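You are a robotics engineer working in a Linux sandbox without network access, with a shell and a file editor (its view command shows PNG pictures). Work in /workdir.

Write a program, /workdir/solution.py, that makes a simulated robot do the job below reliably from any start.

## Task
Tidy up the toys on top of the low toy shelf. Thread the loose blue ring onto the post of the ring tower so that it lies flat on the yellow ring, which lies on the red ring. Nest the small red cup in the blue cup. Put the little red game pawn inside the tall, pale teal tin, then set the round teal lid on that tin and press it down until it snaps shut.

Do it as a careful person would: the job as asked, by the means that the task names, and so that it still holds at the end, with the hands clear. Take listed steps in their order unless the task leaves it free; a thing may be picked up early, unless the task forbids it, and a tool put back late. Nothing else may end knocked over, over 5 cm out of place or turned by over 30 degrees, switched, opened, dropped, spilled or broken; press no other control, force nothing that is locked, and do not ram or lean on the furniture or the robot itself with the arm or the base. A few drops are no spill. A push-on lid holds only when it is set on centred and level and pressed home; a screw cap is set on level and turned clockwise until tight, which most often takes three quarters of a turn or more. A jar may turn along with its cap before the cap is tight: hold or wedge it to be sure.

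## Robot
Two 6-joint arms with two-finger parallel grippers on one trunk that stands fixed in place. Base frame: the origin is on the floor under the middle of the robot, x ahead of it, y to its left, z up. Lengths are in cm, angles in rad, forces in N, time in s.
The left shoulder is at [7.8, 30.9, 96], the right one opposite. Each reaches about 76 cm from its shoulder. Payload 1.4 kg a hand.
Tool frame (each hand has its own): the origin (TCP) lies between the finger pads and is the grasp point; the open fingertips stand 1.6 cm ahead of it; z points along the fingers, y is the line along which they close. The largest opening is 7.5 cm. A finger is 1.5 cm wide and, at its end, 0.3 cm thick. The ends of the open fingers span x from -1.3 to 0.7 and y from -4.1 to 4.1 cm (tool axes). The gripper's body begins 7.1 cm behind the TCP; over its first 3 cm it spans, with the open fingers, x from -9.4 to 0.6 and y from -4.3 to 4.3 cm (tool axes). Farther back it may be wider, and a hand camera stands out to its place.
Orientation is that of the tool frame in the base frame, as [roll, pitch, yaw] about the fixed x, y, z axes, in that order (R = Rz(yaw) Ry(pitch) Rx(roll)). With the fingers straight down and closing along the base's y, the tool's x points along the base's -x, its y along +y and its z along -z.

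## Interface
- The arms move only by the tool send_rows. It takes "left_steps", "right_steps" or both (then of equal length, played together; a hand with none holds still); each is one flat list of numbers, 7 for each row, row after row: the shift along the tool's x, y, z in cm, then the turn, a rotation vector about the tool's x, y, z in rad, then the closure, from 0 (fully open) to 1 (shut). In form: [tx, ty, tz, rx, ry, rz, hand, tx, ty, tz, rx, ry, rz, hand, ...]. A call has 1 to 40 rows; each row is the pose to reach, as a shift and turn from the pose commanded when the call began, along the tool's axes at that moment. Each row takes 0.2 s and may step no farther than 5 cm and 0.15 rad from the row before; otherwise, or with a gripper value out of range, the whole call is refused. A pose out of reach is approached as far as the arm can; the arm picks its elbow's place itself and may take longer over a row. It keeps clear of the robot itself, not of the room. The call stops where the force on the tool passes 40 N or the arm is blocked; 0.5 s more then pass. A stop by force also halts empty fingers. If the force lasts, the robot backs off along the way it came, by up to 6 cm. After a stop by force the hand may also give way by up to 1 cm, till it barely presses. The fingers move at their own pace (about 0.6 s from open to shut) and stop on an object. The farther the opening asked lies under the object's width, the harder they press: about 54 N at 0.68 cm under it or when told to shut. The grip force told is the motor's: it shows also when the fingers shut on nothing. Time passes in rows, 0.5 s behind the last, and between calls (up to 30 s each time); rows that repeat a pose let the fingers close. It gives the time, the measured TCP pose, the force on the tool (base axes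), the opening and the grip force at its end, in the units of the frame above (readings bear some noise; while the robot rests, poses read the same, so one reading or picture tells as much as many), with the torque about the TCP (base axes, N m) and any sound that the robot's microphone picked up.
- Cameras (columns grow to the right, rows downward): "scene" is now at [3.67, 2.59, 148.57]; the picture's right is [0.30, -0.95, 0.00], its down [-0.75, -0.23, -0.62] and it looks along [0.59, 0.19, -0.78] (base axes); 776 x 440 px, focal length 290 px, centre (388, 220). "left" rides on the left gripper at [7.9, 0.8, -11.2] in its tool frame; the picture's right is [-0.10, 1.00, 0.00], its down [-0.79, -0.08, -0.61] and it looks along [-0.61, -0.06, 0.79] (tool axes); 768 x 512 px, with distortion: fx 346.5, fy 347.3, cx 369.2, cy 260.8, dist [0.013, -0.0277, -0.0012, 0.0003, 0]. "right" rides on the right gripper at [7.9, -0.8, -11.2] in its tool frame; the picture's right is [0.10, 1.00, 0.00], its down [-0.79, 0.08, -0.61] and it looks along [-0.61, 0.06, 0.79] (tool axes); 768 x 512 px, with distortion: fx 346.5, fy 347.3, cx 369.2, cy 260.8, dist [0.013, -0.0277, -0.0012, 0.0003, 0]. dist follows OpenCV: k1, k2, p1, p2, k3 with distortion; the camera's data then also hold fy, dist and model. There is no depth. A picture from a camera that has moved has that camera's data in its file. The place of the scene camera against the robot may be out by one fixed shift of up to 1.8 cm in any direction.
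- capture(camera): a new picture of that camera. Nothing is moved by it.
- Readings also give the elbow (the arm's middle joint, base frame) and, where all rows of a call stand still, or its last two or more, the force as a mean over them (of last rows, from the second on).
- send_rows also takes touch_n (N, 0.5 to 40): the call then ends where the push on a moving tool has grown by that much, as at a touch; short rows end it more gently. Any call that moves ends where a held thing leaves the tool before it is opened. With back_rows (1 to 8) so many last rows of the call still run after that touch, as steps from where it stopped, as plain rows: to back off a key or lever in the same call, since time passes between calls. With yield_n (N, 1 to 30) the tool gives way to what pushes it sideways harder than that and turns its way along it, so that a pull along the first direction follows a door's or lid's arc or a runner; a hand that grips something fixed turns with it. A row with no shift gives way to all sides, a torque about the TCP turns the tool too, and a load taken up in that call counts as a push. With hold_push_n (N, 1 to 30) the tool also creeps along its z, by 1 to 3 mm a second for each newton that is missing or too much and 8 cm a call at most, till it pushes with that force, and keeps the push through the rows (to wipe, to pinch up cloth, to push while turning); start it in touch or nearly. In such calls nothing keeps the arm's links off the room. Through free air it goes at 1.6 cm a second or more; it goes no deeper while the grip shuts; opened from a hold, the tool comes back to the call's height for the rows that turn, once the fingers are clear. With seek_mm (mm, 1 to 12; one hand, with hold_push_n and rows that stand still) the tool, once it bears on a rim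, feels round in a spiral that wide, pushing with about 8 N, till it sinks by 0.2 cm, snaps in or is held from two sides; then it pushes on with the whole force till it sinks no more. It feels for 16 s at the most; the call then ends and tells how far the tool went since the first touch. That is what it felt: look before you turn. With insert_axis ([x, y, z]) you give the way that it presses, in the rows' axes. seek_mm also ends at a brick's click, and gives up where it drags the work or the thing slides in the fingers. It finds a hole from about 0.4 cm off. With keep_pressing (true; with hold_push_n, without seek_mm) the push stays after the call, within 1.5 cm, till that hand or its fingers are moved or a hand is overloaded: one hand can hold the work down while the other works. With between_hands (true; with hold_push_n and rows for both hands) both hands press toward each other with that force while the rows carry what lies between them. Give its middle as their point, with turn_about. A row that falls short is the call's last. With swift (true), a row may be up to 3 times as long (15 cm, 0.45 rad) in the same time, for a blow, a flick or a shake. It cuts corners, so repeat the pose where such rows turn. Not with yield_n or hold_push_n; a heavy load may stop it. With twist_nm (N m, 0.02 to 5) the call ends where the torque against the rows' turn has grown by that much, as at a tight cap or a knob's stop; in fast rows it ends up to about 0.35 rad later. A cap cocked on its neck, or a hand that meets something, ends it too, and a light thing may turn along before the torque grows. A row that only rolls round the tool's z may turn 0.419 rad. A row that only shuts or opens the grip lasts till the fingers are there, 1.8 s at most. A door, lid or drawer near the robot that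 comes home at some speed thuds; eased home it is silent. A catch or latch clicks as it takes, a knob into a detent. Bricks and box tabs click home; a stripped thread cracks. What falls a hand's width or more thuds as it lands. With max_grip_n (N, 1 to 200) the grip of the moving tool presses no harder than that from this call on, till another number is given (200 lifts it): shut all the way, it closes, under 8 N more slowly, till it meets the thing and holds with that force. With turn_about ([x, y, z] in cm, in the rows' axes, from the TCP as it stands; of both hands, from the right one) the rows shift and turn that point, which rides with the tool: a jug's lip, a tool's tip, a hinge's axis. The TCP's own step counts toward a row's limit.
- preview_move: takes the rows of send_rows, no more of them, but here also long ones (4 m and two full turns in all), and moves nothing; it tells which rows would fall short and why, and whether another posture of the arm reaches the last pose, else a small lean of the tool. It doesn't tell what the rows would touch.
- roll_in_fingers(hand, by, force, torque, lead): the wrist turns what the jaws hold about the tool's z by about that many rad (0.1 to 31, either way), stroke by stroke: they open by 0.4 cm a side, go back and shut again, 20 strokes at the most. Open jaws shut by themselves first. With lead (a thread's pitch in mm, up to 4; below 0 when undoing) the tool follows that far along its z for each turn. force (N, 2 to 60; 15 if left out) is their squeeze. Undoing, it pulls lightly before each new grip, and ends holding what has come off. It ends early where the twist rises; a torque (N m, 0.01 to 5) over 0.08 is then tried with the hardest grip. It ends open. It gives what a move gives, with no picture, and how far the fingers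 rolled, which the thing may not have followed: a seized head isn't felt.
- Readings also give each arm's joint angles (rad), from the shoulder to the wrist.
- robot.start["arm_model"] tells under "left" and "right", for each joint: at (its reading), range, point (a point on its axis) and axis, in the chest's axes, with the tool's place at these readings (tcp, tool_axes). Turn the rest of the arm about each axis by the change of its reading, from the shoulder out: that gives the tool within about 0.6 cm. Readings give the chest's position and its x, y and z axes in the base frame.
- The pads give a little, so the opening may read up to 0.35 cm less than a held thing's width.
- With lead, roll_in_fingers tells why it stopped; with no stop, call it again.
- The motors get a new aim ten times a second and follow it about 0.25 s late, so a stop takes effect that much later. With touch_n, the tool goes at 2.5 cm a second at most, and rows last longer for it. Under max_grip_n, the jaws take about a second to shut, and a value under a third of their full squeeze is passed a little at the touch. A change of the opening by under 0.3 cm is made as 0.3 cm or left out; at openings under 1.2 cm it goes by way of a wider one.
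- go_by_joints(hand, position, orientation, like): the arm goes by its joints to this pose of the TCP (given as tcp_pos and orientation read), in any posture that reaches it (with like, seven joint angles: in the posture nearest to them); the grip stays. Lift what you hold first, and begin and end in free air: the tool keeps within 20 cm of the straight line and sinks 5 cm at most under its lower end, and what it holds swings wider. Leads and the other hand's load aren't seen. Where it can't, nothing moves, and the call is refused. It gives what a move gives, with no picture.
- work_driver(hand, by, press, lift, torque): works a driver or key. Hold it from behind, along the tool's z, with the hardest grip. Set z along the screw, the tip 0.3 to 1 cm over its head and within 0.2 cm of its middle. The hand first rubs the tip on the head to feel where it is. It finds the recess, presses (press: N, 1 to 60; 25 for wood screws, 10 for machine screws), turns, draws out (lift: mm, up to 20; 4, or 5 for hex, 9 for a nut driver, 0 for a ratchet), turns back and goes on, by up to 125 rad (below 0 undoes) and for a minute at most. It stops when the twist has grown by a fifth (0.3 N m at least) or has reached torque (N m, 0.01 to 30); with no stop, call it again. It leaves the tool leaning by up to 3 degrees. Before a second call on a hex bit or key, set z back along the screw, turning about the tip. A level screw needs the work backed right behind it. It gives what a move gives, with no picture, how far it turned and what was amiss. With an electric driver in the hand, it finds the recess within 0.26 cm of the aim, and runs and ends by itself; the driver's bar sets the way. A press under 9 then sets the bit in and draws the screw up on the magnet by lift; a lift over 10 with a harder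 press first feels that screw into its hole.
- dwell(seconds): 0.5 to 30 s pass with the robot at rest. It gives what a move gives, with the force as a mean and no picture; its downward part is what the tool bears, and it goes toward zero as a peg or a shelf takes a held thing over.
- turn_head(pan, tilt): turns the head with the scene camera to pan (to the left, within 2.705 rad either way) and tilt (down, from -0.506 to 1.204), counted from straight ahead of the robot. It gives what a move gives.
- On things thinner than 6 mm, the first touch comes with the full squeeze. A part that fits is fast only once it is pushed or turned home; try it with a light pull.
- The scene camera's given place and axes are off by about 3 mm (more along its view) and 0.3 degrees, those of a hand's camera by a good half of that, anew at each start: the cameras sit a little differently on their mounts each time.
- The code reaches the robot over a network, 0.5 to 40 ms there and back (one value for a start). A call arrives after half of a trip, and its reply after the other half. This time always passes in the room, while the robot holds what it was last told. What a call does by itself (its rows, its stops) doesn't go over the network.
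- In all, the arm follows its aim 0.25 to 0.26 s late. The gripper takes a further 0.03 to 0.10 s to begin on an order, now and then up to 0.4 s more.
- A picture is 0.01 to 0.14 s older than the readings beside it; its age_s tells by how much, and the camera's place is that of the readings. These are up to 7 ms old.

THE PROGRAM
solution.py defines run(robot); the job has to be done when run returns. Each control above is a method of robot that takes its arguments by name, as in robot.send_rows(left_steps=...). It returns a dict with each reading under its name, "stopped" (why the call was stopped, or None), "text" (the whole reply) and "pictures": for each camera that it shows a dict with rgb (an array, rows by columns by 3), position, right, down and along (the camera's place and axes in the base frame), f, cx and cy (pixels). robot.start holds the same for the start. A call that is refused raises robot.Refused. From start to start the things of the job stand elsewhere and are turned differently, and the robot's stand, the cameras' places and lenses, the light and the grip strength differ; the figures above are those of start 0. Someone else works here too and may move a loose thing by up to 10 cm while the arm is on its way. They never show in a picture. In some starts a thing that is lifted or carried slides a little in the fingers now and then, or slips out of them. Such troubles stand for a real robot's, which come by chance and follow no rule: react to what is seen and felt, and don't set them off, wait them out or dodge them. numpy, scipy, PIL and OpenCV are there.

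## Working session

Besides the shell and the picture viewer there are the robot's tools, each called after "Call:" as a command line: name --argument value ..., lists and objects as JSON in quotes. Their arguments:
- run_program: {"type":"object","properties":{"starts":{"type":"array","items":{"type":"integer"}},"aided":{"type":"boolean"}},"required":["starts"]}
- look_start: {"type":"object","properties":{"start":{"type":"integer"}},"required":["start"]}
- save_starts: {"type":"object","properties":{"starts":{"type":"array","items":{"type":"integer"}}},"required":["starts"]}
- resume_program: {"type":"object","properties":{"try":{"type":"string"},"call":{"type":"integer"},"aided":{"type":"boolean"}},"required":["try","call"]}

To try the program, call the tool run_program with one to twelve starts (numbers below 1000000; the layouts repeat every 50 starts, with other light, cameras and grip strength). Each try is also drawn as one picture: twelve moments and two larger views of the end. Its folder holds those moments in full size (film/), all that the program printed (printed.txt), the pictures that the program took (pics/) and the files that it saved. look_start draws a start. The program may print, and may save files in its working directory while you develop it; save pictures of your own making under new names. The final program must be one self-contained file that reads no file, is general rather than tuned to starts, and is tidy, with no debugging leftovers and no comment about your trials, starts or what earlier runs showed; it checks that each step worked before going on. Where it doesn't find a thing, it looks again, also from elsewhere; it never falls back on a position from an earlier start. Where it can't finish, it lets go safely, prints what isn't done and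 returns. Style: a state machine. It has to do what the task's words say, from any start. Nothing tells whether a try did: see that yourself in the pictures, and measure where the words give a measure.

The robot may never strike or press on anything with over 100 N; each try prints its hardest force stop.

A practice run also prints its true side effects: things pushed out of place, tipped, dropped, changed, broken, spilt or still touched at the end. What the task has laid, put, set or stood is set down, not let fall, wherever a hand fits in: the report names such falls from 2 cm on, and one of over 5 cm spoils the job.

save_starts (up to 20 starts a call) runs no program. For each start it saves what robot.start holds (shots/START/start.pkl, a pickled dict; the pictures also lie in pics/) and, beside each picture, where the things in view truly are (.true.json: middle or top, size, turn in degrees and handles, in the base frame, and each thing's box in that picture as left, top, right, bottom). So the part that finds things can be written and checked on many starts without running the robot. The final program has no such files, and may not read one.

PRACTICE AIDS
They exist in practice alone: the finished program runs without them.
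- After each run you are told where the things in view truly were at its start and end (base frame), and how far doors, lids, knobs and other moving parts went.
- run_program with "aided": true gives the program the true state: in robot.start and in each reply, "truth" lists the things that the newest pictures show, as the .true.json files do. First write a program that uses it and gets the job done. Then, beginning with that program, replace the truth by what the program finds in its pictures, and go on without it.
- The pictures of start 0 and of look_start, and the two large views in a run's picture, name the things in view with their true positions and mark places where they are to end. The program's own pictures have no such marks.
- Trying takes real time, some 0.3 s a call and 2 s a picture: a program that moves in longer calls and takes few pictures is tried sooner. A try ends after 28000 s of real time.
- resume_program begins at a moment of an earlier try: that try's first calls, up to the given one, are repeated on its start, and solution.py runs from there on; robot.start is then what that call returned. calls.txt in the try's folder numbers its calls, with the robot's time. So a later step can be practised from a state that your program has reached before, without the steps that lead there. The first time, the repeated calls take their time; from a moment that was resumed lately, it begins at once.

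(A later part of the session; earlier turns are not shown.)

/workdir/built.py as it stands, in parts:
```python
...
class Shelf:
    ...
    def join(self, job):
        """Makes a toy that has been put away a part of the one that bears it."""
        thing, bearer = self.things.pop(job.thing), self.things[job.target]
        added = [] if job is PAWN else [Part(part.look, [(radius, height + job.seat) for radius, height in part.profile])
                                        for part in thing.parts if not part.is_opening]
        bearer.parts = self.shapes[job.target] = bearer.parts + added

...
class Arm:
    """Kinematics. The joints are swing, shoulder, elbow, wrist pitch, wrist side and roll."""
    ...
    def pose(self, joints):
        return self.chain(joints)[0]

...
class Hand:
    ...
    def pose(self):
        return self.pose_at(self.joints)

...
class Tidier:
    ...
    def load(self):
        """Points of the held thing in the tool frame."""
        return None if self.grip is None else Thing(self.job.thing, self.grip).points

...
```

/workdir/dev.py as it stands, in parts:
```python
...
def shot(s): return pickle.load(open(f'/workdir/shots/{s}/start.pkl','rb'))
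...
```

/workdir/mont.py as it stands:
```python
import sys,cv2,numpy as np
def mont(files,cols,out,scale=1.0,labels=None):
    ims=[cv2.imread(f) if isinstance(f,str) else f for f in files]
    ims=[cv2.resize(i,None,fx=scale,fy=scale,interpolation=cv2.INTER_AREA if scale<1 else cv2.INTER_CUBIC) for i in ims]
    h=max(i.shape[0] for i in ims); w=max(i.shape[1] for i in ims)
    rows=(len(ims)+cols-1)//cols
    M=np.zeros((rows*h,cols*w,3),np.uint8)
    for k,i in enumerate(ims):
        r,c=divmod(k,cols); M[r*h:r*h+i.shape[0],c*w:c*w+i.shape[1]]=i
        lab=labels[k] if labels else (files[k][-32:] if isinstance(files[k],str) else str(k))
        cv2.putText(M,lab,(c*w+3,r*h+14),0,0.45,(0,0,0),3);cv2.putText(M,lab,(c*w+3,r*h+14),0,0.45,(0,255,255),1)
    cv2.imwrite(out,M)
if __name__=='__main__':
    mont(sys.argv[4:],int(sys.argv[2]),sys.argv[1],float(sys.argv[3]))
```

```bash
cd /workdir; cut -c1-170 runs/020_start0/printed.txt | head -50; echo; cut -c1-170 runs/021_start0/printed.txt | head -60
```

```text
415.0 [ 0.25   1.241  0.     0.483  0.71   1.525 -0.058] [68.27, -13.67, 85.58]
:[90.0]/88.9 :[89.9]/88.7 :[89.6]/88.3 :[89.4]/88.3 :[89.2]/88.2 :[89.0]/88.2 :[88.8]/88.2 :[88.7]/88.2 :[88.5]/88.2 :[88.3]/88.2 :[88.1]/88.2 :[87.8]/88.2 :[87.6]/88.2 :
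taken ['position', 'right', 'down', 'along', 'f', 'cx', 'cy', 'fy', 'dist', 'model', 'age_s']
dwell 417.5 [ 0.25   1.25   0.     0.494  0.688  1.525 -0.058] [68.4, -13.62, 84.93]
dwell 418.5 [ 0.25   1.25   0.     0.494  0.688  1.525 -0.058] [68.4, -13.61, 84.93]
dwell 419.5 [ 0.25   1.25   0.     0.494  0.688  1.525 -0.058] [68.39, -13.61, 84.93]

cmd [0.55 1.44 0.39] 8 rows; t 416.2
    q [0.57 1.45 0.41] read-cmd [-0.22 -0.87] true-read [0.07 0.14] tilt true 3 read 41.4 F [6.6, 1.2, 0.0]
    q [0.57 1.45 0.41] read-cmd [-0.23 -0.88] true-read [0.08 0.15] tilt true 3 read 41.4 F [4.8, 0.9, 0.1]
    q [0.57 1.45 0.41] read-cmd [-0.23 -0.88] true-read [0.08 0.15] tilt true 3 read 41.4 F [6.2, 0.5, -0.5]
    q [0.57 1.45 0.41] read-cmd [-0.23 -0.88] true-read [0.08 0.15] tilt true 3 read 41.4 F [5.0, 0.3, -0.2]
cmd [0.78 1.08 0.54] 6 rows; t 422.0
    q [0.76 1.09 0.54] read-cmd [-0.21  0.22] true-read [-0.09  0.15] tilt true 2 read 42.9 F [-6.8, -1.3, -2.2]
    q [0.76 1.09 0.54] read-cmd [-0.21  0.23] true-read [-0.09  0.14] tilt true 2 read 42.9 F [-6.5, -1.9, -2.1]
    q [0.76 1.09 0.54] read-cmd [-0.2   0.23] true-read [0.   0.14] tilt true 2 read 42.9 F [-6.2, -2.2, -2.2]
    q [0.76 1.09 0.54] read-cmd [-0.2   0.23] true-read [0.   0.14] tilt true 2 read 42.9 F [-6.4, -1.4, -2.3]
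cmd [0.96 0.75 0.68] 6 rows; t 427.9
    q [0.95 0.76 0.68] read-cmd [-0.06  0.4 ] true-read [-0.25  0.07] tilt true 1 read 43.1 F [-10.1, -2.2, -0.8]
    q [0.95 0.76 0.68] read-cmd [-0.08  0.43] true-read [-0.23  0.04] tilt true 1 read 43.1 F [-3.1, -1.3, -0.5]
    q [0.95 0.76 0.68] read-cmd [-0.08  0.42] true-read [-0.23  0.05] tilt true 1 read 43.1 F [-3.1, -1.2, -0.5]
    q [0.95 0.76 0.68] read-cmd [-0.08  0.41] true-read [-0.23  0.06] tilt true 1 read 43.1 F [-2.9, -0.4, 0.1]
cmd [1.12 0.45 0.83] 6 rows; t 433.7
    q [1.13 0.44 0.86] read-cmd [-0.51 -1.16] true-read [1.05 4.33] tilt true 2 read 40.7 F [9.5, 2.2, 1.3]
    q [1.15 0.44 0.85] read-cmd [-0.38 -1.83] true-read [-0.38  1.3 ] tilt true 2 read 40.6 F [11.8, 2.9, 0.5]
    q [1.15 0.45 0.85] read-cmd [-0.45 -2.12] true-read [-1.31 -0.51] tilt true 5 read 40.1 F [11.1, 3.6, 0.5]
    q [1.15 0.45 0.85] read-cmd [-0.45 -2.12] true-read [-1.31 -0.51] tilt true 5 read 40.1 F [11.8, 2.7, 0.4]
cmd [0.78 1.08 0.54] 6 rows; t 439.5
    q [0.77 1.09 0.52] read-cmd [0.08 0.03] true-read [-4.88 -6.06] tilt true 9 read 43.5 F [-3.8, -1.6, -1.9]
    q [0.76 1.11 0.53] read-cmd [-0.29  0.14] true-read [-3.41 -5.07] tilt true 9 read 43.0 F [-11.0, -2.5, -3.2]
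    q [0.76 1.11 0.53] read-cmd [-0.32  0.1 ] true-read [-0.78 -1.13] tilt true 3 read 42.9 F [-10.6, -2.9, -3.2]
    q [0.76 1.1  0.53] read-cmd [-0.16  0.42] true-read [-0.04  0.15] tilt true 1 read 43.4 F [-11.0, -2.5, -2.1]
cmd [1.12 0.45 0.83] 30 rows; t 450.1
    q [1.13 0.43 0.86] read-cmd [-0.31 -0.54] true-read [-1.45 -0.49] tilt true 3 read 41.5 F [6.0, 1.5, 1.3]
    q [1.12 0.46 0.84] read-cmd [-0.34 -0.93] true-read [-1.52 -0.5 ] tilt true 3 read 41.3 F [-0.2, -0.6, -1.9]
    q [1.12 0.46 0.84] read-cmd [-0.34 -0.92] true-read [-1.52 -0.51] tilt true 3 read 41.4 F [0.1, -0.3, -0.5]
    q [1.12 0.46 0.84] read-cmd [-0.34 -0.92] true-read [-1.52 -0.51] tilt true 3 read 41.4 F [-0.6, -0.1, -1.6]
cmd [0.78 1.08 0.54] 30 rows; t 460.7
    q [0.8  1.08 0.55] read-cmd [-0.26 -1.16] true-read [-0.04  0.03] tilt true 3 read 41.1 F [6.2, 1.3, 0.1]
    q [0.8  1.08 0.55] read-cmd [-0.26 -1.16] true-read [-0.04  0.03] tilt true 3 read 41.1 F [6.2, 1.5, -0.9]
    q [0.8  1.08 0.55] read-cmd [-0.26 -1.15] true-read [-0.04  0.02] tilt true 3 read 41.1 F [5.9, 1.2, 0.4]
    q [0.79 1.08 0.55] read-cmd [-0.27 -1.15] true-read [-0.03  0.02] tilt true 3 read 41.2 F [5.6, 1.1, 0.3]
cmd [1.18 0.41 0.81] 6 rows; t 466.5
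    q [1.2  0.38 0.85] read-cmd [-0.55 -0.97] true-read [2.01 4.94] tilt true 3 read 40.7 F [5.0, 1.3, 0.4]
    q [1.23 0.38 0.85] read-cmd [-0.79 -2.5 ] true-read [2.45 8.87] tilt true 7 read 39.1 F [9.2, 1.7, -0.7]
    q [1.22 0.38 0.84] read-cmd [-0.45 -1.69] true-read [1.21 5.86] tilt true 5 read 40.5 F [9.0, 1.5, -0.1]
    q [1.22 0.38 0.84] read-cmd [-0.41 -1.65] true-read [-0.73  1.62] tilt true 1 read 40.6 F [8.2, 2.5, -0.4]
```

```bash
cd /workdir; cat calls.py; cat dev.py | head -40; grep -n "" runs/017_start19/log.txt | sed -n '/plan pawn/,/plan lid/p' | cut -c1-200 | grep -v "look\|head" | head -90
```

```text
from dev import *
import sys,re
np.set_printoptions(precision=3,suppress=True,linewidth=220)
C=pickle.load(open(glob.glob(f'runs/{sys.argv[1]}*/calls.pkl')[0],'rb'))
t0,t1=float(sys.argv[2]),float(sys.argv[3]); thr=float(sys.argv[4]) if len(sys.argv)>4 else 0
for n,k,r,aim in C:
    if n=='send_rows' and t0<=r['t']<=t1:
        side,a0,a1,q,q0=aim; j=r[side+'_joint angles']; inw=1 if side=='right' else -1
        J=np.array([inw*j[0],j[1],j[3],j[4],inw*(np.pi/2-j[5]),inw*j[6]])
        miss=np.array(r[side+'_tcp_pos'])-a1[:3,3]
        if length(miss)>thr: print('%.1f'%r['t'],side[0],len(k[side+'_steps'])//7,'rows cmd',q,'dq',J-q,'miss',miss.round(1),'|',r['text'].split('\n')[0][:150])
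import glob,json,pickle,sys
src=''.join(open(f).read() for f in sorted(glob.glob('/workdir/src/*.py')))
open('/workdir/built.py','w').write(src)
from built import *
from mont import mont
np.set_printoptions(precision=2,suppress=True,linewidth=170)
NAMES={('tower ring',6.4):'ring',('tower ring',7.8):'tower',('stacking cup',5.2):'red cup',('stacking cup',6.0):'blue cup',('game pawn',2.6):'pawn',('tea caddy',10.0):'tin',('tea caddy lid',10.4):'lid'}
def truth_things(lst):
    T={}
    for t in lst:
        n=NAMES.get((t['name'],t['size'][0]))
        if n and 'centre' in t: T[n]=np.array([*t['centre'][:2],70. if n=='tower' else t['foot_top_z'][0]])
    return T
def shot_truth(s):
    T={}
    for c in ('scene','left','right'): T.update(truth_things(json.load(open(f'/workdir/shots/{s}/pics/000_{c}.true.json'))['things']))
    return T
def shot(s): return pickle.load(open(f'/workdir/shots/{s}/start.pkl','rb'))
def rdpose(rd,k): return frame(rd[k+'_tcp_pos'],Rotation.from_euler('xyz',rd[k+'_orientation']).as_matrix())
def draw(view,things,scale=2,reach=3):
    im=cv2.resize(np.clip(view.image[...,::-1],0,255).astype(np.uint8),None,fx=scale,fy=scale,interpolation=cv2.INTER_CUBIC)
    P=lambda p:tuple(np.round((p+0.5)*scale-0.5).astype(int).tolist())
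    cs,_=cv2.findContours(cv2.resize(view.blind,None,fx=scale,fy=scale),cv2.RETR_LIST,cv2.CHAIN_APPROX_SIMPLE); cv2.drawContours(im,cs,-1,(255,0,255),1)
    for t in things:
        pts,nor,off=measure(view,t,things,reach)[:3]
        for p,o in zip(view.project(pts),off):
            cv2.circle(im,P(p),1,(0,0,255) if not np.isfinite(o) else (0,255,0) if abs(o)<1 else (0,255,255),-1)
    return im
122: 128.5     fingers (3.8,) 3.8 0.1
123: 133.6     swing right [ 41.65 -15.33  87.47] miss [-0.02 -0.24 -0.29] w 3.8
125: 133.6        rel [-23.78 -10.2    0.02] lean [-0. -0.] T0  grip [ 4.29  0.29 17.39] true [-23.6 -10.3   0.    0. ]
126: 135.2     swing right [ 43.18 -14.58  81.19] miss [-0.07 -0.04 -0.07] w 3.8
128: 135.2        rel [-23.69 -10.18   0.03] lean [-0. -0.] T0  grip [ 3.06  0.15 11.11] true [-23.6 -10.3   0.    0. ]
129: 137.5     slide miss [-0.14 -0.03 -0.24] [-0.1  0.8  0.2] F [-0.7, -1.0, 1.7] w 3.8
131: 137.5        rel [-23.74  -9.96   0.03] lean [-0. -0.] T0  grip [ 1.66 -0.03  6.76] true [-23.6 -10.3   0.    0. ]
132: 139.3     slide miss [ 0.28  0.07 -0.08] [ 0.1 -0.   0.2] F [-1.9, -1.2, 1.0] w 3.8
134: 139.3        rel [-23.64 -10.01   0.03] lean [-0. -0.] T0  grip [1.65 0.04 3.93] true [-23.6 -10.3   0.    0. ]
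135: 141.2     slide miss [-0.08 -0.1   0.15] [ 0.1 -0.1  0.1] F [3.7, 0.8, -2.1] w 3.8
136: 142.9     slide miss [-0.11 -0.1   0.07] [0.  0.1 0.1] F [-2.8, -0.9, 2.1] w 3.8
138: 142.9        rel [-23.66  -9.86   0.03] lean [-0. -0.] T0  grip [ 1.21 -0.01  4.27] true [-23.6 -10.3   0.    0. ]
139: 142.9 REACH -> State.GRASP
140: 145.5     fingers (0, 20) 1.3 16.4
141: 147.6     slide miss [-0.21 -0.1   0.  ] [-0.3  0.6  0. ] F [2.5, 0.4, -1.5] w 1.3
143: 147.6        rel [-24.54 -10.21   4.03] lean [0.6 0.2] T1  grip [1.62 0.01 4.17] true [-24.4 -10.6   4.    0. ]
144: 147.6 GRASP -> State.CARRY
145: 150.3     swing right [ 43.75 -14.18  90.43] miss [-0.08 -0.1  -0.02] w 1.3
147: 150.3        rel [-24.87 -10.56  15.98] lean [0.9 0.3] T1  grip [1.6  0.01 4.16] true [-24.5 -10.6  15.8   1. ]
148: 155.4     swing right [68.94 -3.53 91.11] miss [ 0.32 -0.03  0.15] w 1.3
150: 155.4        rel [ 2.46  0.99 17.02] lean [-24.8 -10.3] T28  grip [1.6  0.01 4.17] true [ 1.7  0.7 16.2 28. ]
151: 155.4 CARRY -> State.LOWER
153: 157.2     slide miss [-0.23 -0.11 -1.05] [-0.4  0.8 -0. ] F [6.9, 3.0, -0.7] w 1.3
155: 157.2        rel [ 2.04  0.89 13.17] lean [-23.5  -9.8] T26  grip [1.61 0.01 4.17] true [ 1.3  0.6 12.5 26. ]
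156: 159.5     slide miss [0.14 0.04 0.59] [ 0. -0.  0.] F [-8.9, -3.9, -0.9] w 1.3
157: 161.2     slide miss [-0.03  0.12 -0.32] [-0.3  0.7  0.1] F [8.1, 4.2, -0.9] w 1.3
159: 161.2        rel [ 2.34  1.14 14.12] lean [-23.8 -10.3] T27  grip [1.6  0.01 4.18] true [ 1.6  0.8 13.4 27. ]
160: 163.2     slide miss [0.14 0.05 0.92] [0.1 0.  0. ] F [-1.0, -0.4, 1.0] w 1.3
161: 163.2 LOWER -> the pawn does not go down
162: 166.8     slide miss [0.16 0.07 1.08] [ 0.2 -0.4 -0. ] F [-9.2, -4.0, -1.4] w 1.3
163: 169.6     swing right [59.74 -7.31 89.48] miss [-0.41 -0.14 -0.48] w 1.3
165: 169.6        rel [-8.32 -3.37 15.31] lean [-6.4 -2.8] T7  grip [1.59 0.02 4.18] true [-8.2 -3.5 15.   7. ]
166: 169.6 RECOVER -> State.CARRY
167: 172.4     swing right [69.   -3.41 90.  ] miss [ 0.07  0.09 -0.93] w 1.3
169: 172.4        rel [ 2.56  1.16 16.09] lean [-24.2 -10.3] T27  grip [1.59 0.02 4.18] true [ 1.8  0.9 15.3 27. ]
170: 172.4 CARRY -> State.LOWER
172: 174.1     slide miss [-0.02  0.07 -0.49] [-0.2  0.5 -0.1] F [11.3, 5.8, -0.4] w 1.3
174: 174.1        rel [ 2.35  1.06 13.87] lean [-24.1 -10.2] T27  grip [1.6  0.01 4.19] true [ 1.6  0.7 13.2 27. ]
175: 176.1     slide miss [0.12 0.01 1.23] [ 0.2 -0.6 -0.2] F [-2.7, -0.4, -1.9] w 1.3
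176: 178.0     slide miss [-0.06  0.07 -0.25] [-0.2  0.4 -0. ] F [6.1, 2.8, 0.5] w 1.3
178: 178.0        rel [ 2.25  0.98 14.03] lean [-24.1 -10.3] T27  grip [1.6  0.01 4.19] true [ 1.5  0.7 13.3 27. ]
179: 180.1     slide miss [ 0.08 -0.07  0.71] [ 0.1 -0.3 -0.2] F [-4.8, -2.1, -2.1] w 1.3
180: 181.8     slide miss [-0.21  0.1  -0.76] [-0.4  0.9  0.1] F [10.6, 5.0, -1.2] w 1.3
182: 181.8        rel [ 2.21  0.96 13.61] lean [-23.7 -10.2] T27  grip [1.6  0.01 4.2 ] true [ 1.5  0.6 12.9 27. ]
183: 184.0     slide miss [ 0.17 -0.1   1.15] [ 0.3 -0.5  0.1] F [-6.3, -2.4, -0.9] w 1.3
184: 185.9     slide miss [0.27 0.02 0.59] [ 0.1 -0.3  0. ] F [1.5, 0.8, 1.7] w 1.3
186: 185.9        rel [ 2.56  1.1  14.9 ] lean [-24.8 -10.7] T28  grip [1.59 0.02 4.2 ] true [ 1.8  0.8 14.2 28. ]
187: 187.7     slide miss [-0.03 -0.14  0.34] [-0.1  0.  -0. ] F [-3.6, -2.0, -1.7] w 1.3
188: 189.4     slide miss [-0.3  -0.26 -1.08] [-0.6  1.2 -0. ] F [7.8, 3.5, -0.4] w 1.3
190: 189.4        rel [ 1.96  0.83 13.2 ] lean [-23.3 -10.1] T26  grip [1.6  0.02 4.2 ] true [ 1.2  0.5 12.5 26. ]
191: 189.4 LOWER -> the hand does not come into line with the tin
192: 193.0     slide miss [ 0.   -0.01  0.19] [-0.1  0.3  0.2] F [-4.1, -2.1, 0.3] w 1.3
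193: 193.0 RECOVER -> State.SET_DOWN
194: 196.9     swing right [49.56 -7.04 90.12] miss [-0.22 -0.01 -0.32] w 1.3
195: 199.1     swing right [49.67 -6.89 81.21] miss [-0.03 -0.01 -0.09] w 1.3
197: 199.1        rel [-18.66  -3.3    6.96] lean [0.2 0.1] T0  grip [1.59 0.02 4.2 ] true [-18.5  -3.5   6.9   0. ]
198: 201.9     slide miss [0.19 0.09 0.01] [-0.1 -0.3 -0.1] F [-2.7, -2.4, 1.7] w 1.3
199: 203.0     fingers (3.8,) 3.8 0.1
200: 205.8     slide miss [-0.14 -0.13 -0.21] [-0.2  0.4  0. ] F [3.5, 2.5, -1.8] w 3.8
201: 205.8 SET_DOWN -> State.SURVEY
202: 207.3     swing right [47.31 -8.05 87.77] miss [-0.28 -0.1   0.06] w 3.8
203: 213.2     swing right [ 21.46 -40.38 104.41] miss [-0.04  0.15  0.11] w 3.8
205: 214.2 SURVEY -> State.CHOOSE
206: 214.2 CHOOSE -> State.PLAN
207: 214.2 PLAN -> State.REACH
209: 216.4     fingers (3.8,) 3.8 0.1
210: 222.3     swing right [47.83 -8.17 87.58] miss [ 0.05 -0.03 -0.15] w 3.8
212: 222.3        rel [-16.9   -2.35   0.02] lean [-0. -0.] T0  grip [ 3.58 -0.01 17.81] true [-16.8  -2.6   0.    0. ]
213: 223.9     swing right [49.8  -7.02 81.13] miss [ 0.06 -0.06 -0.03] w 3.8
215: 223.9        rel [-16.88  -2.37   0.02] lean [-0. -0.] T0  grip [ 2.9  -0.01 11.01] true [-16.8  -2.6   0.    0. ]
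216: 226.2     slide miss [ 0.12  0.05 -0.08] [ 0.   0.1 -0.1] F [-4.2, -3.2, 1.2] w 3.8
218: 226.2        rel [-16.91  -2.38   0.02] lean [ 0. -0.] T0  grip [2.17 0.01 6.75] true [-16.8  -2.6   0.    0. ]
219: 228.0     slide miss [-0.05  0.08 -0.05] [-0.   0.1 -0.1] F [-4.7, -2.3, 1.9] w 3.8
221: 228.0        rel [-16.92  -2.4    0.02] lean [ 0. -0.] T0  grip [1.31 0.   4.11] true [-16.8  -2.6   0.    0. ]
222: 228.0 REACH -> State.GRASP
223: 230.6     fingers (0, 20) 1.3 16.9
224: 232.7     slide miss [-0.27 -0.21 -0.3 ] [-0.3  0.5 -0.1] F [4.4, 2.2, -2.5] w 1.3
226: 232.7        rel [-17.82  -2.86   3.64] lean [0.5 0.3] T1  grip [ 1.6  -0.01  4.02] true [-17.6  -3.1   3.6   0. ]
227: 232.7 GRASP -> State.CARRY
228: 235.4     swing right [50.4  -6.68 90.13] miss [-0.19 -0.05 -0.18] w 1.3
230: 235.4        rel [-18.1   -3.01  15.86] lean [1.  0.6] T1  grip [ 1.59 -0.01  4.02] true [-17.8  -3.2  15.8   1. ]
231: 239.5     swing right [68.93 -3.06 91.07] miss [0.11 0.29 0.19] w 1.3
233: 239.5        rel [ 2.35  1.35 17.42] lean [-24.9 -10.4] T28  grip [ 1.58 -0.01  4.02] true [ 1.6  1.1 16.6 28. ]
234: 239.5 CARRY -> State.LOWER
236: 241.3     slide miss [-0.27 -0.12 -0.76] [-0.3  1.   0. ] F [-3.3, -0.9, -1.8] w 1.3
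238: 241.3        rel [ 2.08  1.06 13.54] lean [-23.5 -10. ] T26  grip [ 1.59 -0.01  4.03] true [ 1.3  0.8 12.8 27. ]
239: 243.5     slide miss [0.09 0.19 0.66] [ 0.2 -0.2  0.2] F [-9.3, -3.0, -0.2] w 1.3
240: 245.2     slide miss [ 0.05  0.18 -0.39] [-0.3  0.9  0.2] F [7.2, 4.0, -0.3] w 1.3
242: 245.2        rel [ 2.34  1.02 13.86] lean [-23.6 -10. ] T27  grip [ 1.59 -0.01  4.04] true [ 1.6  0.7 13.2 27. ]
243: 247.2     slide miss [0.28 0.1  2.17] [ 0.7 -1.3  0.2] F [-5.2, -2.1, -0.9] w 1.3
```

```bash
cd /workdir; cat > an13.py <<'EOF'
from dev import *
rows=[]
for f in sorted(glob.glob('runs/01[4-9]*/calls.pkl'))+sorted(glob.glob('runs/022*/calls.pkl')):
    C=pickle.load(open(f,'rb')); arm={k:Arm(shot(0),k) for k in('left','right')}
    for n,k,r,aim in C:
        if n!='send_rows' or r['stopped'] or 'max_grip_n' in k: continue
        side,a0,a1,q,q0=aim; j=r[side+'_joint angles']; inw=1 if side=='right' else -1
        J=np.array([inw*j[0],j[1],j[3],j[4],inw*(np.pi/2-j[5]),inw*j[6]])
        nr=len(k[side+'_steps'])//7
        p=arm[side].pose(J)[:3,3]-arm[side].base
        if nr==6 and np.abs(J-q0).max()<0.01: continue
        rows.append(np.r_[np.hypot(p[0],p[1]),nr,q-q0,q-J,J,int(f.split('start')[1].split('/')[0])])
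R=np.array(rows); print(R.shape); np.set_printoptions(precision=4,suppress=True,linewidth=200)
for j,nm in ((0,'swing'),(1,'shoulder'),(2,'elbow'),(3,'pitch')):
    print(nm)
    for lo,hi in ((0,35),(35,45),(45,52),(52,58),(58,63),(63,75)):
        o=[]
        for a,b in ((0.005,0.02),(0.02,0.04),(0.04,0.08),(0.08,0.2),(0.2,3)):
          for sg in (1,-1):
            m=(R[:,0]>=lo)&(R[:,0]<hi)&(sg*R[:,2+j]>a)&(sg*R[:,2+j]<=b)
            o.append('%+5.1f~%3.1f(%3d)'%(1000*np.median(R[m,8+j]),1000*np.std(R[m,8+j]),m.sum()) if m.sum()>2 else ' '*14)
          o.append('|')
        print('%2d-%2d'%(lo,hi),' '.join(o))
EOF
python an13.py
```

```text
(366, 21)
swing
 0-35                               |                               |                               |                               |  +4.0~3.0( 29)  -4.0~3.3( 37) |
35-45                 -2.1~2.6(  6) |                               |                               |                               |  +3.0~2.6(  7)  -4.1~2.3(  4) |
45-52  +3.9~1.4(  6)  -4.1~2.2( 13) |                               |                               |                               |  +5.3~1.5(  5)  -3.8~1.3(  5) |
52-58  +4.4~0.9( 12)                |                               |                               |                               |  +5.1~1.7(  4)                |
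58-63                               |                               |                               |                               |                               |
63-75  +4.7~1.0( 16)  -4.5~1.1(  6) |                               |                               |                               |                               |
shoulder
 0-35  +2.0~3.1( 13)                |  +2.0~3.4( 11)                |                               |                               |  +7.0~2.8( 16)  -5.0~2.5( 47) |
35-45                               |                               |                               | +12.0~2.2(  9) -14.8~2.5(  8) |  +9.2~4.0(  9) -13.9~2.5(  8) |
45-52                               |                               |                               | +11.7~3.3( 20) -17.5~3.5( 15) | +10.7~2.7( 14) -17.7~3.3(  6) |
52-58  -5.0~8.3(  3)  -7.8~2.9(  6) | +11.2~9.8( 14)                | +14.0~5.1( 40)                | +14.0~4.3( 18) -21.6~3.3(  8) | +12.0~3.7( 13)                |
58-63                               |                               |                               | +12.5~7.3(  7)                |                -21.3~3.8(  3) |
63-75  -1.2~32.0(  6) -19.0~9.1(  3) | +18.5~9.2(  6)  -1.9~3.7(  3) |  +7.3~19.7(  4)  -7.5~12.0(  5) | +11.2~24.8(  9) -15.2~17.9( 10) |  +5.2~18.7(  7)                |
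elbow
 0-35  +3.0~3.7(  3)  -7.0~2.8( 11) |                               |                               |  +2.0~2.9( 17)  -7.0~2.6( 17) |  +3.0~3.5( 29)                |
35-45                               |  +2.7~3.3(  4)                |  +7.7~8.3(  5)  -8.2~2.1(  8) |  +5.9~5.1(  8)                |                 -8.8~3.8(  4) |
45-52                 -4.8~4.0(  5) |  +4.2~5.0(  4)  -3.0~5.2(  8) |  +3.2~2.6(  6)  -5.9~4.9( 14) |  -5.3~2.6(  3)                |                 -7.3~4.4( 10) |
52-58  +4.0~8.6(  3)  -9.1~5.8(  5) |  +5.3~5.9(  6)  -3.9~17.9(  4) |  +4.9~3.8(  6) -10.0~17.1( 33) |  +8.0~5.7(  5) -17.0~7.5( 31) |                 -8.0~6.2( 11) |
58-63                               |                               |                               |  +5.7~3.1(  3)  -7.8~9.6(  8) |                               |
63-75                               |  +9.7~13.7(  4)                |  +6.4~40.1(  6)  -6.3~16.8(  3) |  -1.0~11.9( 15)  -8.5~24.2( 12) |                 -8.1~19.0( 10) |
pitch
 0-35  +4.0~2.8( 11)  -5.0~0.5(  3) |                               |                 -4.5~1.2(  4) |                 -4.0~2.7( 13) |  +6.0~3.4( 31)  -3.0~2.6( 16) |
35-45                               |                               |                 -9.8~1.8(  4) |  +4.9~4.2(  4)  -8.5~5.2(  4) |  +3.2~4.5( 11) -10.0~4.7( 10) |
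45-52                               |                               |                -13.0~4.6(  9) |  +6.7~5.4( 14) -11.4~6.5( 10) |  +5.1~2.7(  7)  -6.9~6.5( 16) |
52-58                 -7.5~3.2(  5) |  +3.8~10.0( 20)                |  +6.4~5.7( 37) -11.3~3.6(  7) | +10.3~5.1( 13)  -7.9~6.2( 14) |  +5.6~5.0(  3)  -7.5~2.5(  5) |
58-63                -13.3~7.8(  3) |                               |  +6.8~3.3(  3)                |                               |  +7.8~6.1(  3)                |
63-75                               |  +4.6~18.9(  4)                |  +7.3~56.2(  5)  -8.1~15.3(  9) |  +7.9~30.4( 15)  -6.2~9.3( 13) |                 +3.0~8.5(  3) |
```

```bash
cd /workdir; awk '$1+0>=128 && $1+0<=256' runs/019_start0/log.txt | grep -v "slide miss\|swing\|fingers" | cut -c1-230
```

```text
 129.4   look 21 left d [ 0.09  0.02 -0.06] [ 0.   0.2 -0. ] tin:38/59 lid:42/64 red cup:92/100
 129.4        rel [14.33  7.5  -0.  ] lean [-0.1  0. ] T0  grip [ 4.28 -0.28  5.29] true [14.4  7.5  0.   0. ]
 131.2   look 22 left d [ 0.04 -0.06 -0.04] [0.2 0.1 0. ] tin:34/50 lid:36/58 red cup:92/100
 131.2        rel [14.3   7.46  0.  ] lean [-0.1  0. ] T0  grip [ 3.02 -0.07  2.85] true [14.4  7.5  0.   0. ]
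 131.2 REACH -> State.GRASP
 135.6   look 23 left d [-0.05  0.04 -0.01] [ 0.  -0.  -0.1] tin:45/63 lid:48/70
 135.6        rel [12.75  8.19  2.97] lean [ 0.5 -0.4] T1  grip [ 2.91 -0.05  2.83] true [12.9  8.1  2.9  1. ]
 135.6 GRASP -> State.CARRY
 138.6   look 24 left d [-0.05 -0.01  0.11] [ 0.1 -0.1 -0.1] tin:101/138 lid:73/82
 138.6        rel [ 6.4  11.43 15.71] lean [ 0.9 -0.6] T1  grip [ 2.86 -0.01  2.85] true [ 6.5 11.3 15.5  1. ]
 141.4   look 25 left d [-0.04  0.17 -0.04] [0.3 0.  0.2] tin:65/105 pawn:36/38 lid:62/74
 141.4        rel [-0.02  0.16 15.9 ] lean [ 0.4 -0.4] T1  grip [2.84 0.02 2.88] true [ 0.1  0.  15.7  1. ]
 143.4   look 26 left d [ 0.04 -0.14 -0.04] [-0.2  0.  -0.1] tin:37/63 pawn:39/43 lid:51/62 blue cup:48/49
 143.4        rel [-0.17  0.25  7.78] lean [ 0.5 -0.5] T1  grip [2.83 0.01 2.9 ] true [0.  0.1 7.7 1. ]
 143.4 CARRY -> State.LOWER
 143.4   stance merit 3.8 head -38 height 1.9
 145.8    ! send_rows stopped in row 6 (left hand): the held thing left the tool; the commanded pose is now the measured one {}
 146.5 LOWER -> the left arm was stopped: stopped in row 6 (left hand): the held thing left the tool; the commanded pose is now the measured one
 150.4 RECOVER -> State.SURVEY
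 161.6   head plant[59.3, 51.6] tin[69.7, -12.6] pawn[55.9, -30.3] tower[63.8, 17.0] lid[66.6, -27.1] red cup[55.9, -10.6]T87
 163.3   head plant[59.3, 51.6] tin[69.7, -12.6] pawn[55.9, -30.3] tower[63.8, 17.0] lid[66.6, -27.1] red cup[55.9, -10.6]T87
 164.9   head plant[59.3, 51.6] tin[69.7, -12.6] pawn[55.9, -30.3] tower[63.8, 17.0] lid[66.6, -27.1] red cup[55.9, -10.6]T87
 164.9 SURVEY -> State.CHOOSE
 164.9 CHOOSE -> State.SEARCH
 172.2   look 27 left d [0.1  0.28 0.07] [-0.  -0.1 -0.1] tin:73/104 pawn:36/38 tower:112/139 lid:48/53 red cup:18/56
 175.3   look 28 left d [ 0.03 -0.04  0.13] [-0.  0. -0.] tin:127/155 tower:166/202 lid:37/39 red cup:8/59
 175.3 SEARCH -> the red cup does not show where it should be
 177.4 RECOVER -> State.SURVEY
 185.7   head plant[59.3, 51.6] tin[69.8, -12.3] pawn[55.9, -30.1] tower[64.0, 17.3] lid[66.6, -26.8] red cup[56.0, -10.3]T87
 187.4   head plant[59.3, 51.6] tin[69.8, -12.3] pawn[55.9, -30.1] tower[64.0, 17.3] lid[66.6, -26.8] red cup[56.0, -10.3]T87
 189.0   head plant[59.3, 51.6] tin[69.8, -12.3] pawn[55.9, -30.1] tower[64.0, 17.3] lid[66.6, -26.8] red cup[56.0, -10.3]T87
 189.0 SURVEY -> State.CHOOSE
 189.0 CHOOSE -> State.SEARCH
 196.4   look 29 left d [ 0.13  0.41 -0.06] [-0.   0.  -0.1] tin:74/103 pawn:36/38 tower:119/146 lid:51/55 red cup:21/57
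 199.4   look 30 left d [ 0.05 -0.16  0.12] [-0. -0.  0.] tin:133/156 tower:161/200 lid:39/42 red cup:13/55
 212.7   look 31 right d [-0.51 -0.09 -1.45] [-0.   0.1 -0.3] tin:113/129 tower:130/154 lid:89/93 red cup:34/70
 212.7 SEARCH -> State.CHOOSE
 212.7 CHOOSE -> State.PLAN
 218.7 PLAN -> State.REACH
 218.7   plan red cup left tilt 46 head -73 merit -7.5
 224.1   look 32 left d [ 0.    0.02 -0.13] [ 0.  -0.   0.1] tin:36/55 tower:15/20 lid:11/14 red cup:10/21 blue cup:0/14
 224.1        rel [ -9.18 -36.74   2.3 ] lean [43.2 37.5] T87  grip [-36.67 -15.33  42.1 ] true [0.  0.  0.8 0. ]
 224.1 REACH -> State.CHOOSE
 224.1 CHOOSE -> State.PLAN
 228.7 PLAN -> State.REACH
 228.7   plan red cup right tilt 52 head 41 merit -7.4
 235.9   look 33 right d [ 0.13 -0.07  0.12] [-0.   0.  -0.1] tin:110/145 tower:98/112 red cup:27/34
 235.9        rel [ -9.75 -31.44   0.  ] lean [0. 0.] T0  grip [10.91  4.86 13.75] true [0.  0.  0.8 0. ]
 235.9 REACH -> State.CHOOSE
 235.9 CHOOSE -> State.PLAN
 243.0 PLAN -> State.REACH
 243.0   plan red cup left tilt 34 head -36 merit 2.0
 248.4   look 34 left d [-0.09 -0.04 -0.09] [-0.  0.  0.] tin:35/55 pawn:15/17 tower:36/41 lid:27/33 red cup:0/12 blue cup:8/20
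 248.4        rel [0.63 1.1  0.  ] lean [0. 0.] T0  grip [-34.19  -2.89  43.92] true [0.  0.  0.8 0. ]
 248.4 REACH -> State.CHOOSE
 248.4 CHOOSE -> State.INSPECT
 252.9   look 35 left d [-0.08 -0.03 -0.07] [ 0.1 -0.   0. ] tin:86/106 pawn:23/25 tower:6/7 lid:41/47 red cup:22/24 blue cup:37/47
 252.9        rel [-0.18  0.21  1.04] lean [-3.   3.4] T4 L grip [ 0.01 -0.94 22.53] true [0.  0.  0.8 0. ]
 252.9 INSPECT -> State.CHECK
 252.9 CHECK -> State.SURVEY
```

```bash
cd /workdir; ls runs/019_start0 runs/019_start0/pics | head -30; ls runs/019_start0/pics | grep scene.png; cat ov.py; python - <<'EOF'
import json,collections
c=collections.Counter()
for s in range(40):
    seen=set()
    for cam in ('scene','left','right'):
        for t in json.load(open(f'/workdir/shots/{s}/pics/000_{cam}.true.json'))['things']:
            seen.add((t['name'],tuple(t['size']) if 'size' in t else None))
    c.update(seen)
for k,v in c.most_common(): print(v,k)
EOF
```

```text
runs/019_start0:
calls.pkl
calls.txt
data.pkl
film
film.png
log.txt
pics
printed.txt
solution.py

runs/019_start0/pics:
000_left.json
000_left.png
000_right.json
000_right.png
000_scene.json
000_scene.png
010_scene.json
010_scene.png
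012_left.json
012_left.png
016_right.json
016_right.png
021_left.json
021_left.png
024_left.json
024_left.png
026_left.json
026_left.png
000_scene.png
010_scene.png
047_scene.png
086_scene.png
117_scene.png
119_scene.png
121_scene.png
133_scene.png
135_scene.png
137_scene.png
168_scene.png
209_scene.png
256_scene.png
298_scene.png
301_scene.png
from dev import *
import sys
def load(run,i):
    d=pickle.load(open(glob.glob(f'runs/{run}*/data.pkl')[0],'rb'))[i]
    pic=dict(d['pic']); pic['rgb']=cv2.imdecode(pic['rgb'],1); v=View(pic); v.pose=d['cam']; v.image=v.image*d['gain']
    things=[Thing(n,p,[Part(*x) for x in parts]) for n,p,parts in d['things']]
    for p in gripper_pieces(d['opening']): v.paint(v.blind,carry(d['tool'],p),6)
    return d,v,things
if __name__=='__main__':
    ims=[]
    for i in map(int,sys.argv[2:]):
        d,v,things=load(sys.argv[1],i); im=draw(v,things,scale=1); ims.append(im[:400,60:700].copy())
    mont(ims,2 if len(ims)<5 else 3,'v/ov.png',1.2 if len(ims)<5 else 0.95,labels=sys.argv[2:])
40 ('tower ring', (6.4, 6.4, 1.8))
40 ('stacking cup', (5.2, 5.2, 4.0))
40 ('tower ring', (7.8, 7.8, 1.8))
40 ('stacking cup', (3.5, 3.5))
40 ('game pawn', (2.6, 2.6, 4.3))
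40 ('tea caddy', (10.0, 10.0, 12.8))
39 ('stacking cup', (6.0, 6.0, 4.2))
21 ('tower ring', (9.2, 9.2, 1.8))
21 ('ring tower', (11.0, 11.0, 12.0))
20 ('leafy plant', (27.3, 33.5, 30.5))
19 ('tea caddy lid', (10.4, 10.4, 3.4))
```

```bash
cd /workdir; python - <<'EOF'
import cv2,numpy as np
a=cv2.imread('runs/019_start0/pics/117_scene.png'); b=cv2.imread('runs/019_start0/pics/086_scene.png')
c=np.vstack([cv2.resize(x[90:290,200:600],None,fx=3,fy=3,interpolation=cv2.INTER_CUBIC) for x in (b,a)])
cv2.imwrite('v/a.png',c)
EOF
```

```text
(no output)
```

View /workdir/v/a.png

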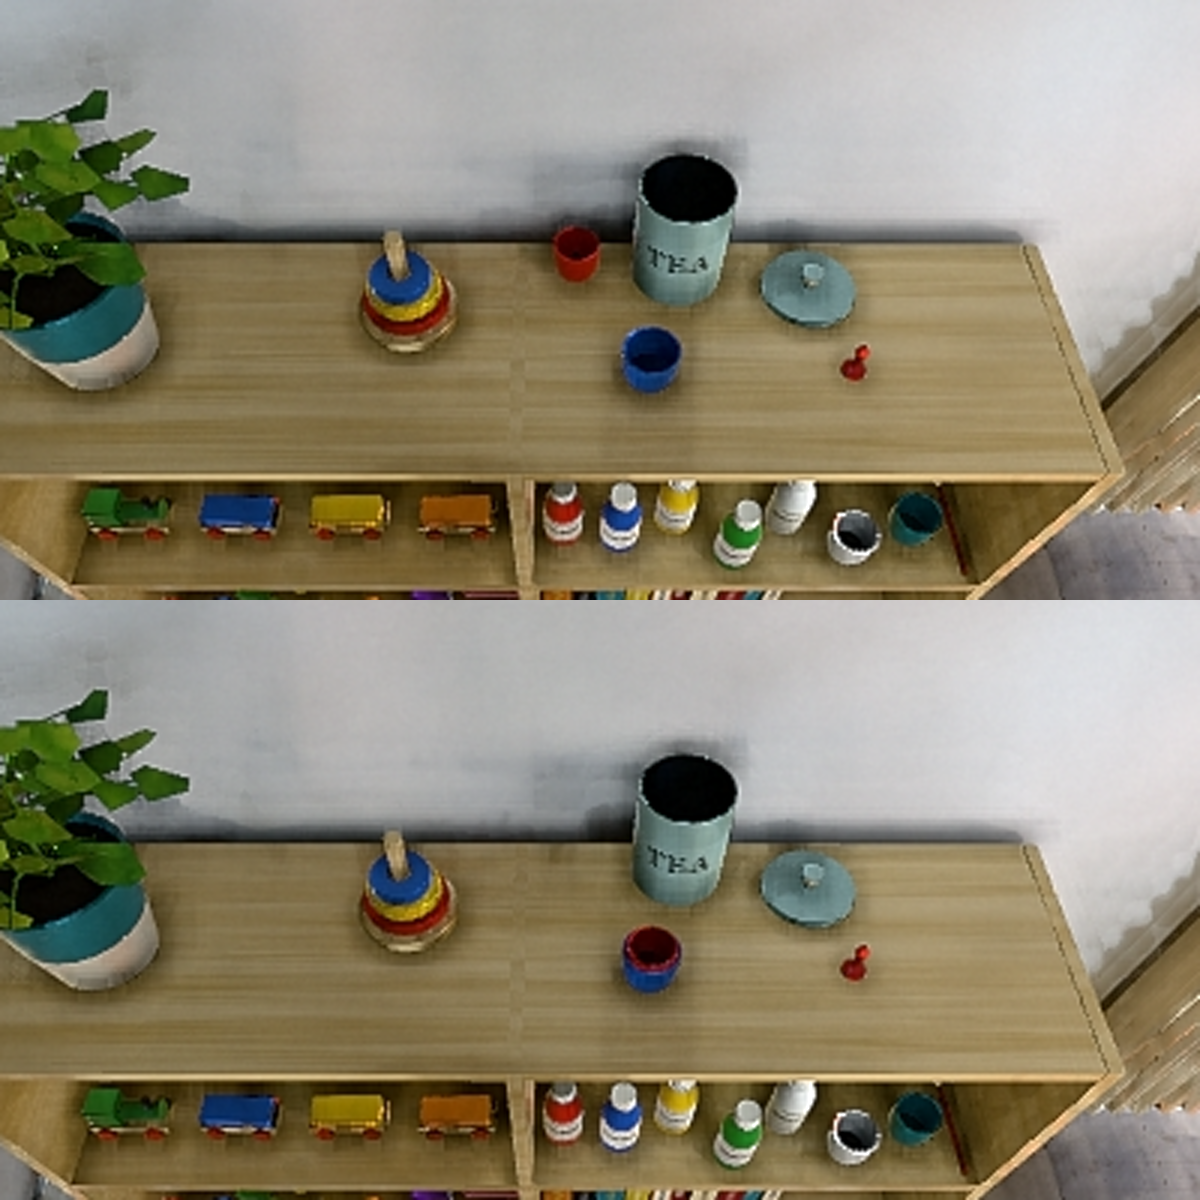

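```bash
cd /workdir; ls -d runs/01[0-9]* | wc -l; for f in runs/*/log.txt; do if grep -q "left the tool\|do not hold" $f; then echo == $f; grep -B7 -A9 "left the tool\|do not hold" $f | grep "rel \|left the tool\|do not hold\|head\|->" | cut -c1-210 | head -12; fi; done
```

```text
32
== runs/013_start17/log.txt
  99.2        rel [12.95 14.9   0.04] lean [-0.1  0. ] grip [ 2.63 -0.06  6.78] true [12.8 14.8  0.   0. ]
 101.0        rel [12.89 14.88  0.05] lean [-0.1  0. ] grip [1.64 0.01 4.23] true [12.8 14.8  0.   0. ]
 101.0 REACH -> State.GRASP
 106.6    ! send_rows stopped in row 7 (left hand): the held thing left the tool; the commanded pose is now the measured one {}
 107.3 GRASP -> the left arm was stopped: stopped in row 7 (left hand): the held thing left the tool; the commanded pose is now the measured one
 110.4 RECOVER -> State.SURVEY
 118.2   head {'plant': [55.9, 61.9, 70.0], 'tin': [64.2, 0.2, 70.0], 'tower': [57.5, 27.3, 70.0], 'pawn': [43.1, -15.3, 70.0], 'lid': [60.7, -16.4, 70.0], 'blue cup': [45.3, -1.0, 70.0], 'red cup': [57.8, 15.2
 118.2 SURVEY -> State.CHOOSE
 118.2 CHOOSE -> State.REACH
 118.2   plan red cup left tilt 22 head -16 merit 7.5
== runs/016_start17/log.txt
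  45.3        rel [12.81 15.02  0.01] lean [-0.  0.] grip [1.69 0.06 4.12] true [12.8 14.8  0.   0. ]
  45.3 REACH -> State.GRASP
  50.0        rel [11.74 15.32  3.48] lean [ 0.8 -0.3] grip [2.21 0.02 3.93] true [11.7 15.   3.4  1. ]
  50.0 GRASP -> State.CARRY
  53.0    ! send_rows stopped in row 6 (left hand): the held thing left the tool; the commanded pose is now the measured one {}
  53.7 CARRY -> the left arm was stopped: stopped in row 6 (left hand): the held thing left the tool; the commanded pose is now the measured one
  53.7   stance merit 3.8 head -38 height 1.7
  57.6 RECOVER -> State.SURVEY
  64.1   head {'plant': [55.9, 61.9, 70.0], 'ring': [44.0, 12.2, 70.0], 'tin': [64.3, 0.1, 70.0], 'tower': [57.4, 27.4, 70.0], 'pawn': [43.0, -15.3, 70.0], 'lid': [60.8, -16.4, 70.0], 'blue cup': [45.4, -1.1, 7
  64.1 SURVEY -> State.CHOOSE
  64.1 CHOOSE -> State.REACH
  64.1   plan red cup left tilt 22 head -17 merit 7.5
== runs/019_start0/log.txt
  48.5        rel [-10.57  -4.83  -0.01] lean [ 0.1 -0.1] T0  grip [ 0.51 -0.13  1.98] true [-10.5  -4.8   0.    0. ]
  48.5 REACH -> State.GRASP
  52.4        rel [-11.73  -4.26   3.51] lean [ 0.3 -0.1] T0  grip [0.93 0.02 2.03] true [-11.4  -4.3   3.4   1. ]
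  52.4 GRASP -> State.CARRY
  55.7    ! send_rows stopped in row 8 (left hand): the held thing left the tool; the commanded pose is now the measured one {'heard': 'thud'}
  56.4 CARRY -> the left arm was stopped: stopped in row 8 (left hand): the held thing left the tool; the commanded pose is now the measured one
  56.4   stance merit 3.8 head -13 height 5.2
  59.4 RECOVER -> State.SURVEY
  68.6   head plant[59.3, 51.6] tin[69.7, -12.5] pawn[55.8, -30.3] tower[63.9, 16.9] lid[66.7, -27.3] blue cup[55.6, -8.9] red cup[70.0, -1.5] ring[53.5, 15.3]
  68.6 SURVEY -> State.CHOOSE
  68.6 CHOOSE -> State.PLAN
 141.4        rel [-0.02  0.16 15.9 ] lean [ 0.4 -0.4] T1  grip [2.84 0.02 2.88] true [ 0.1  0.  15.7  1. ]
```

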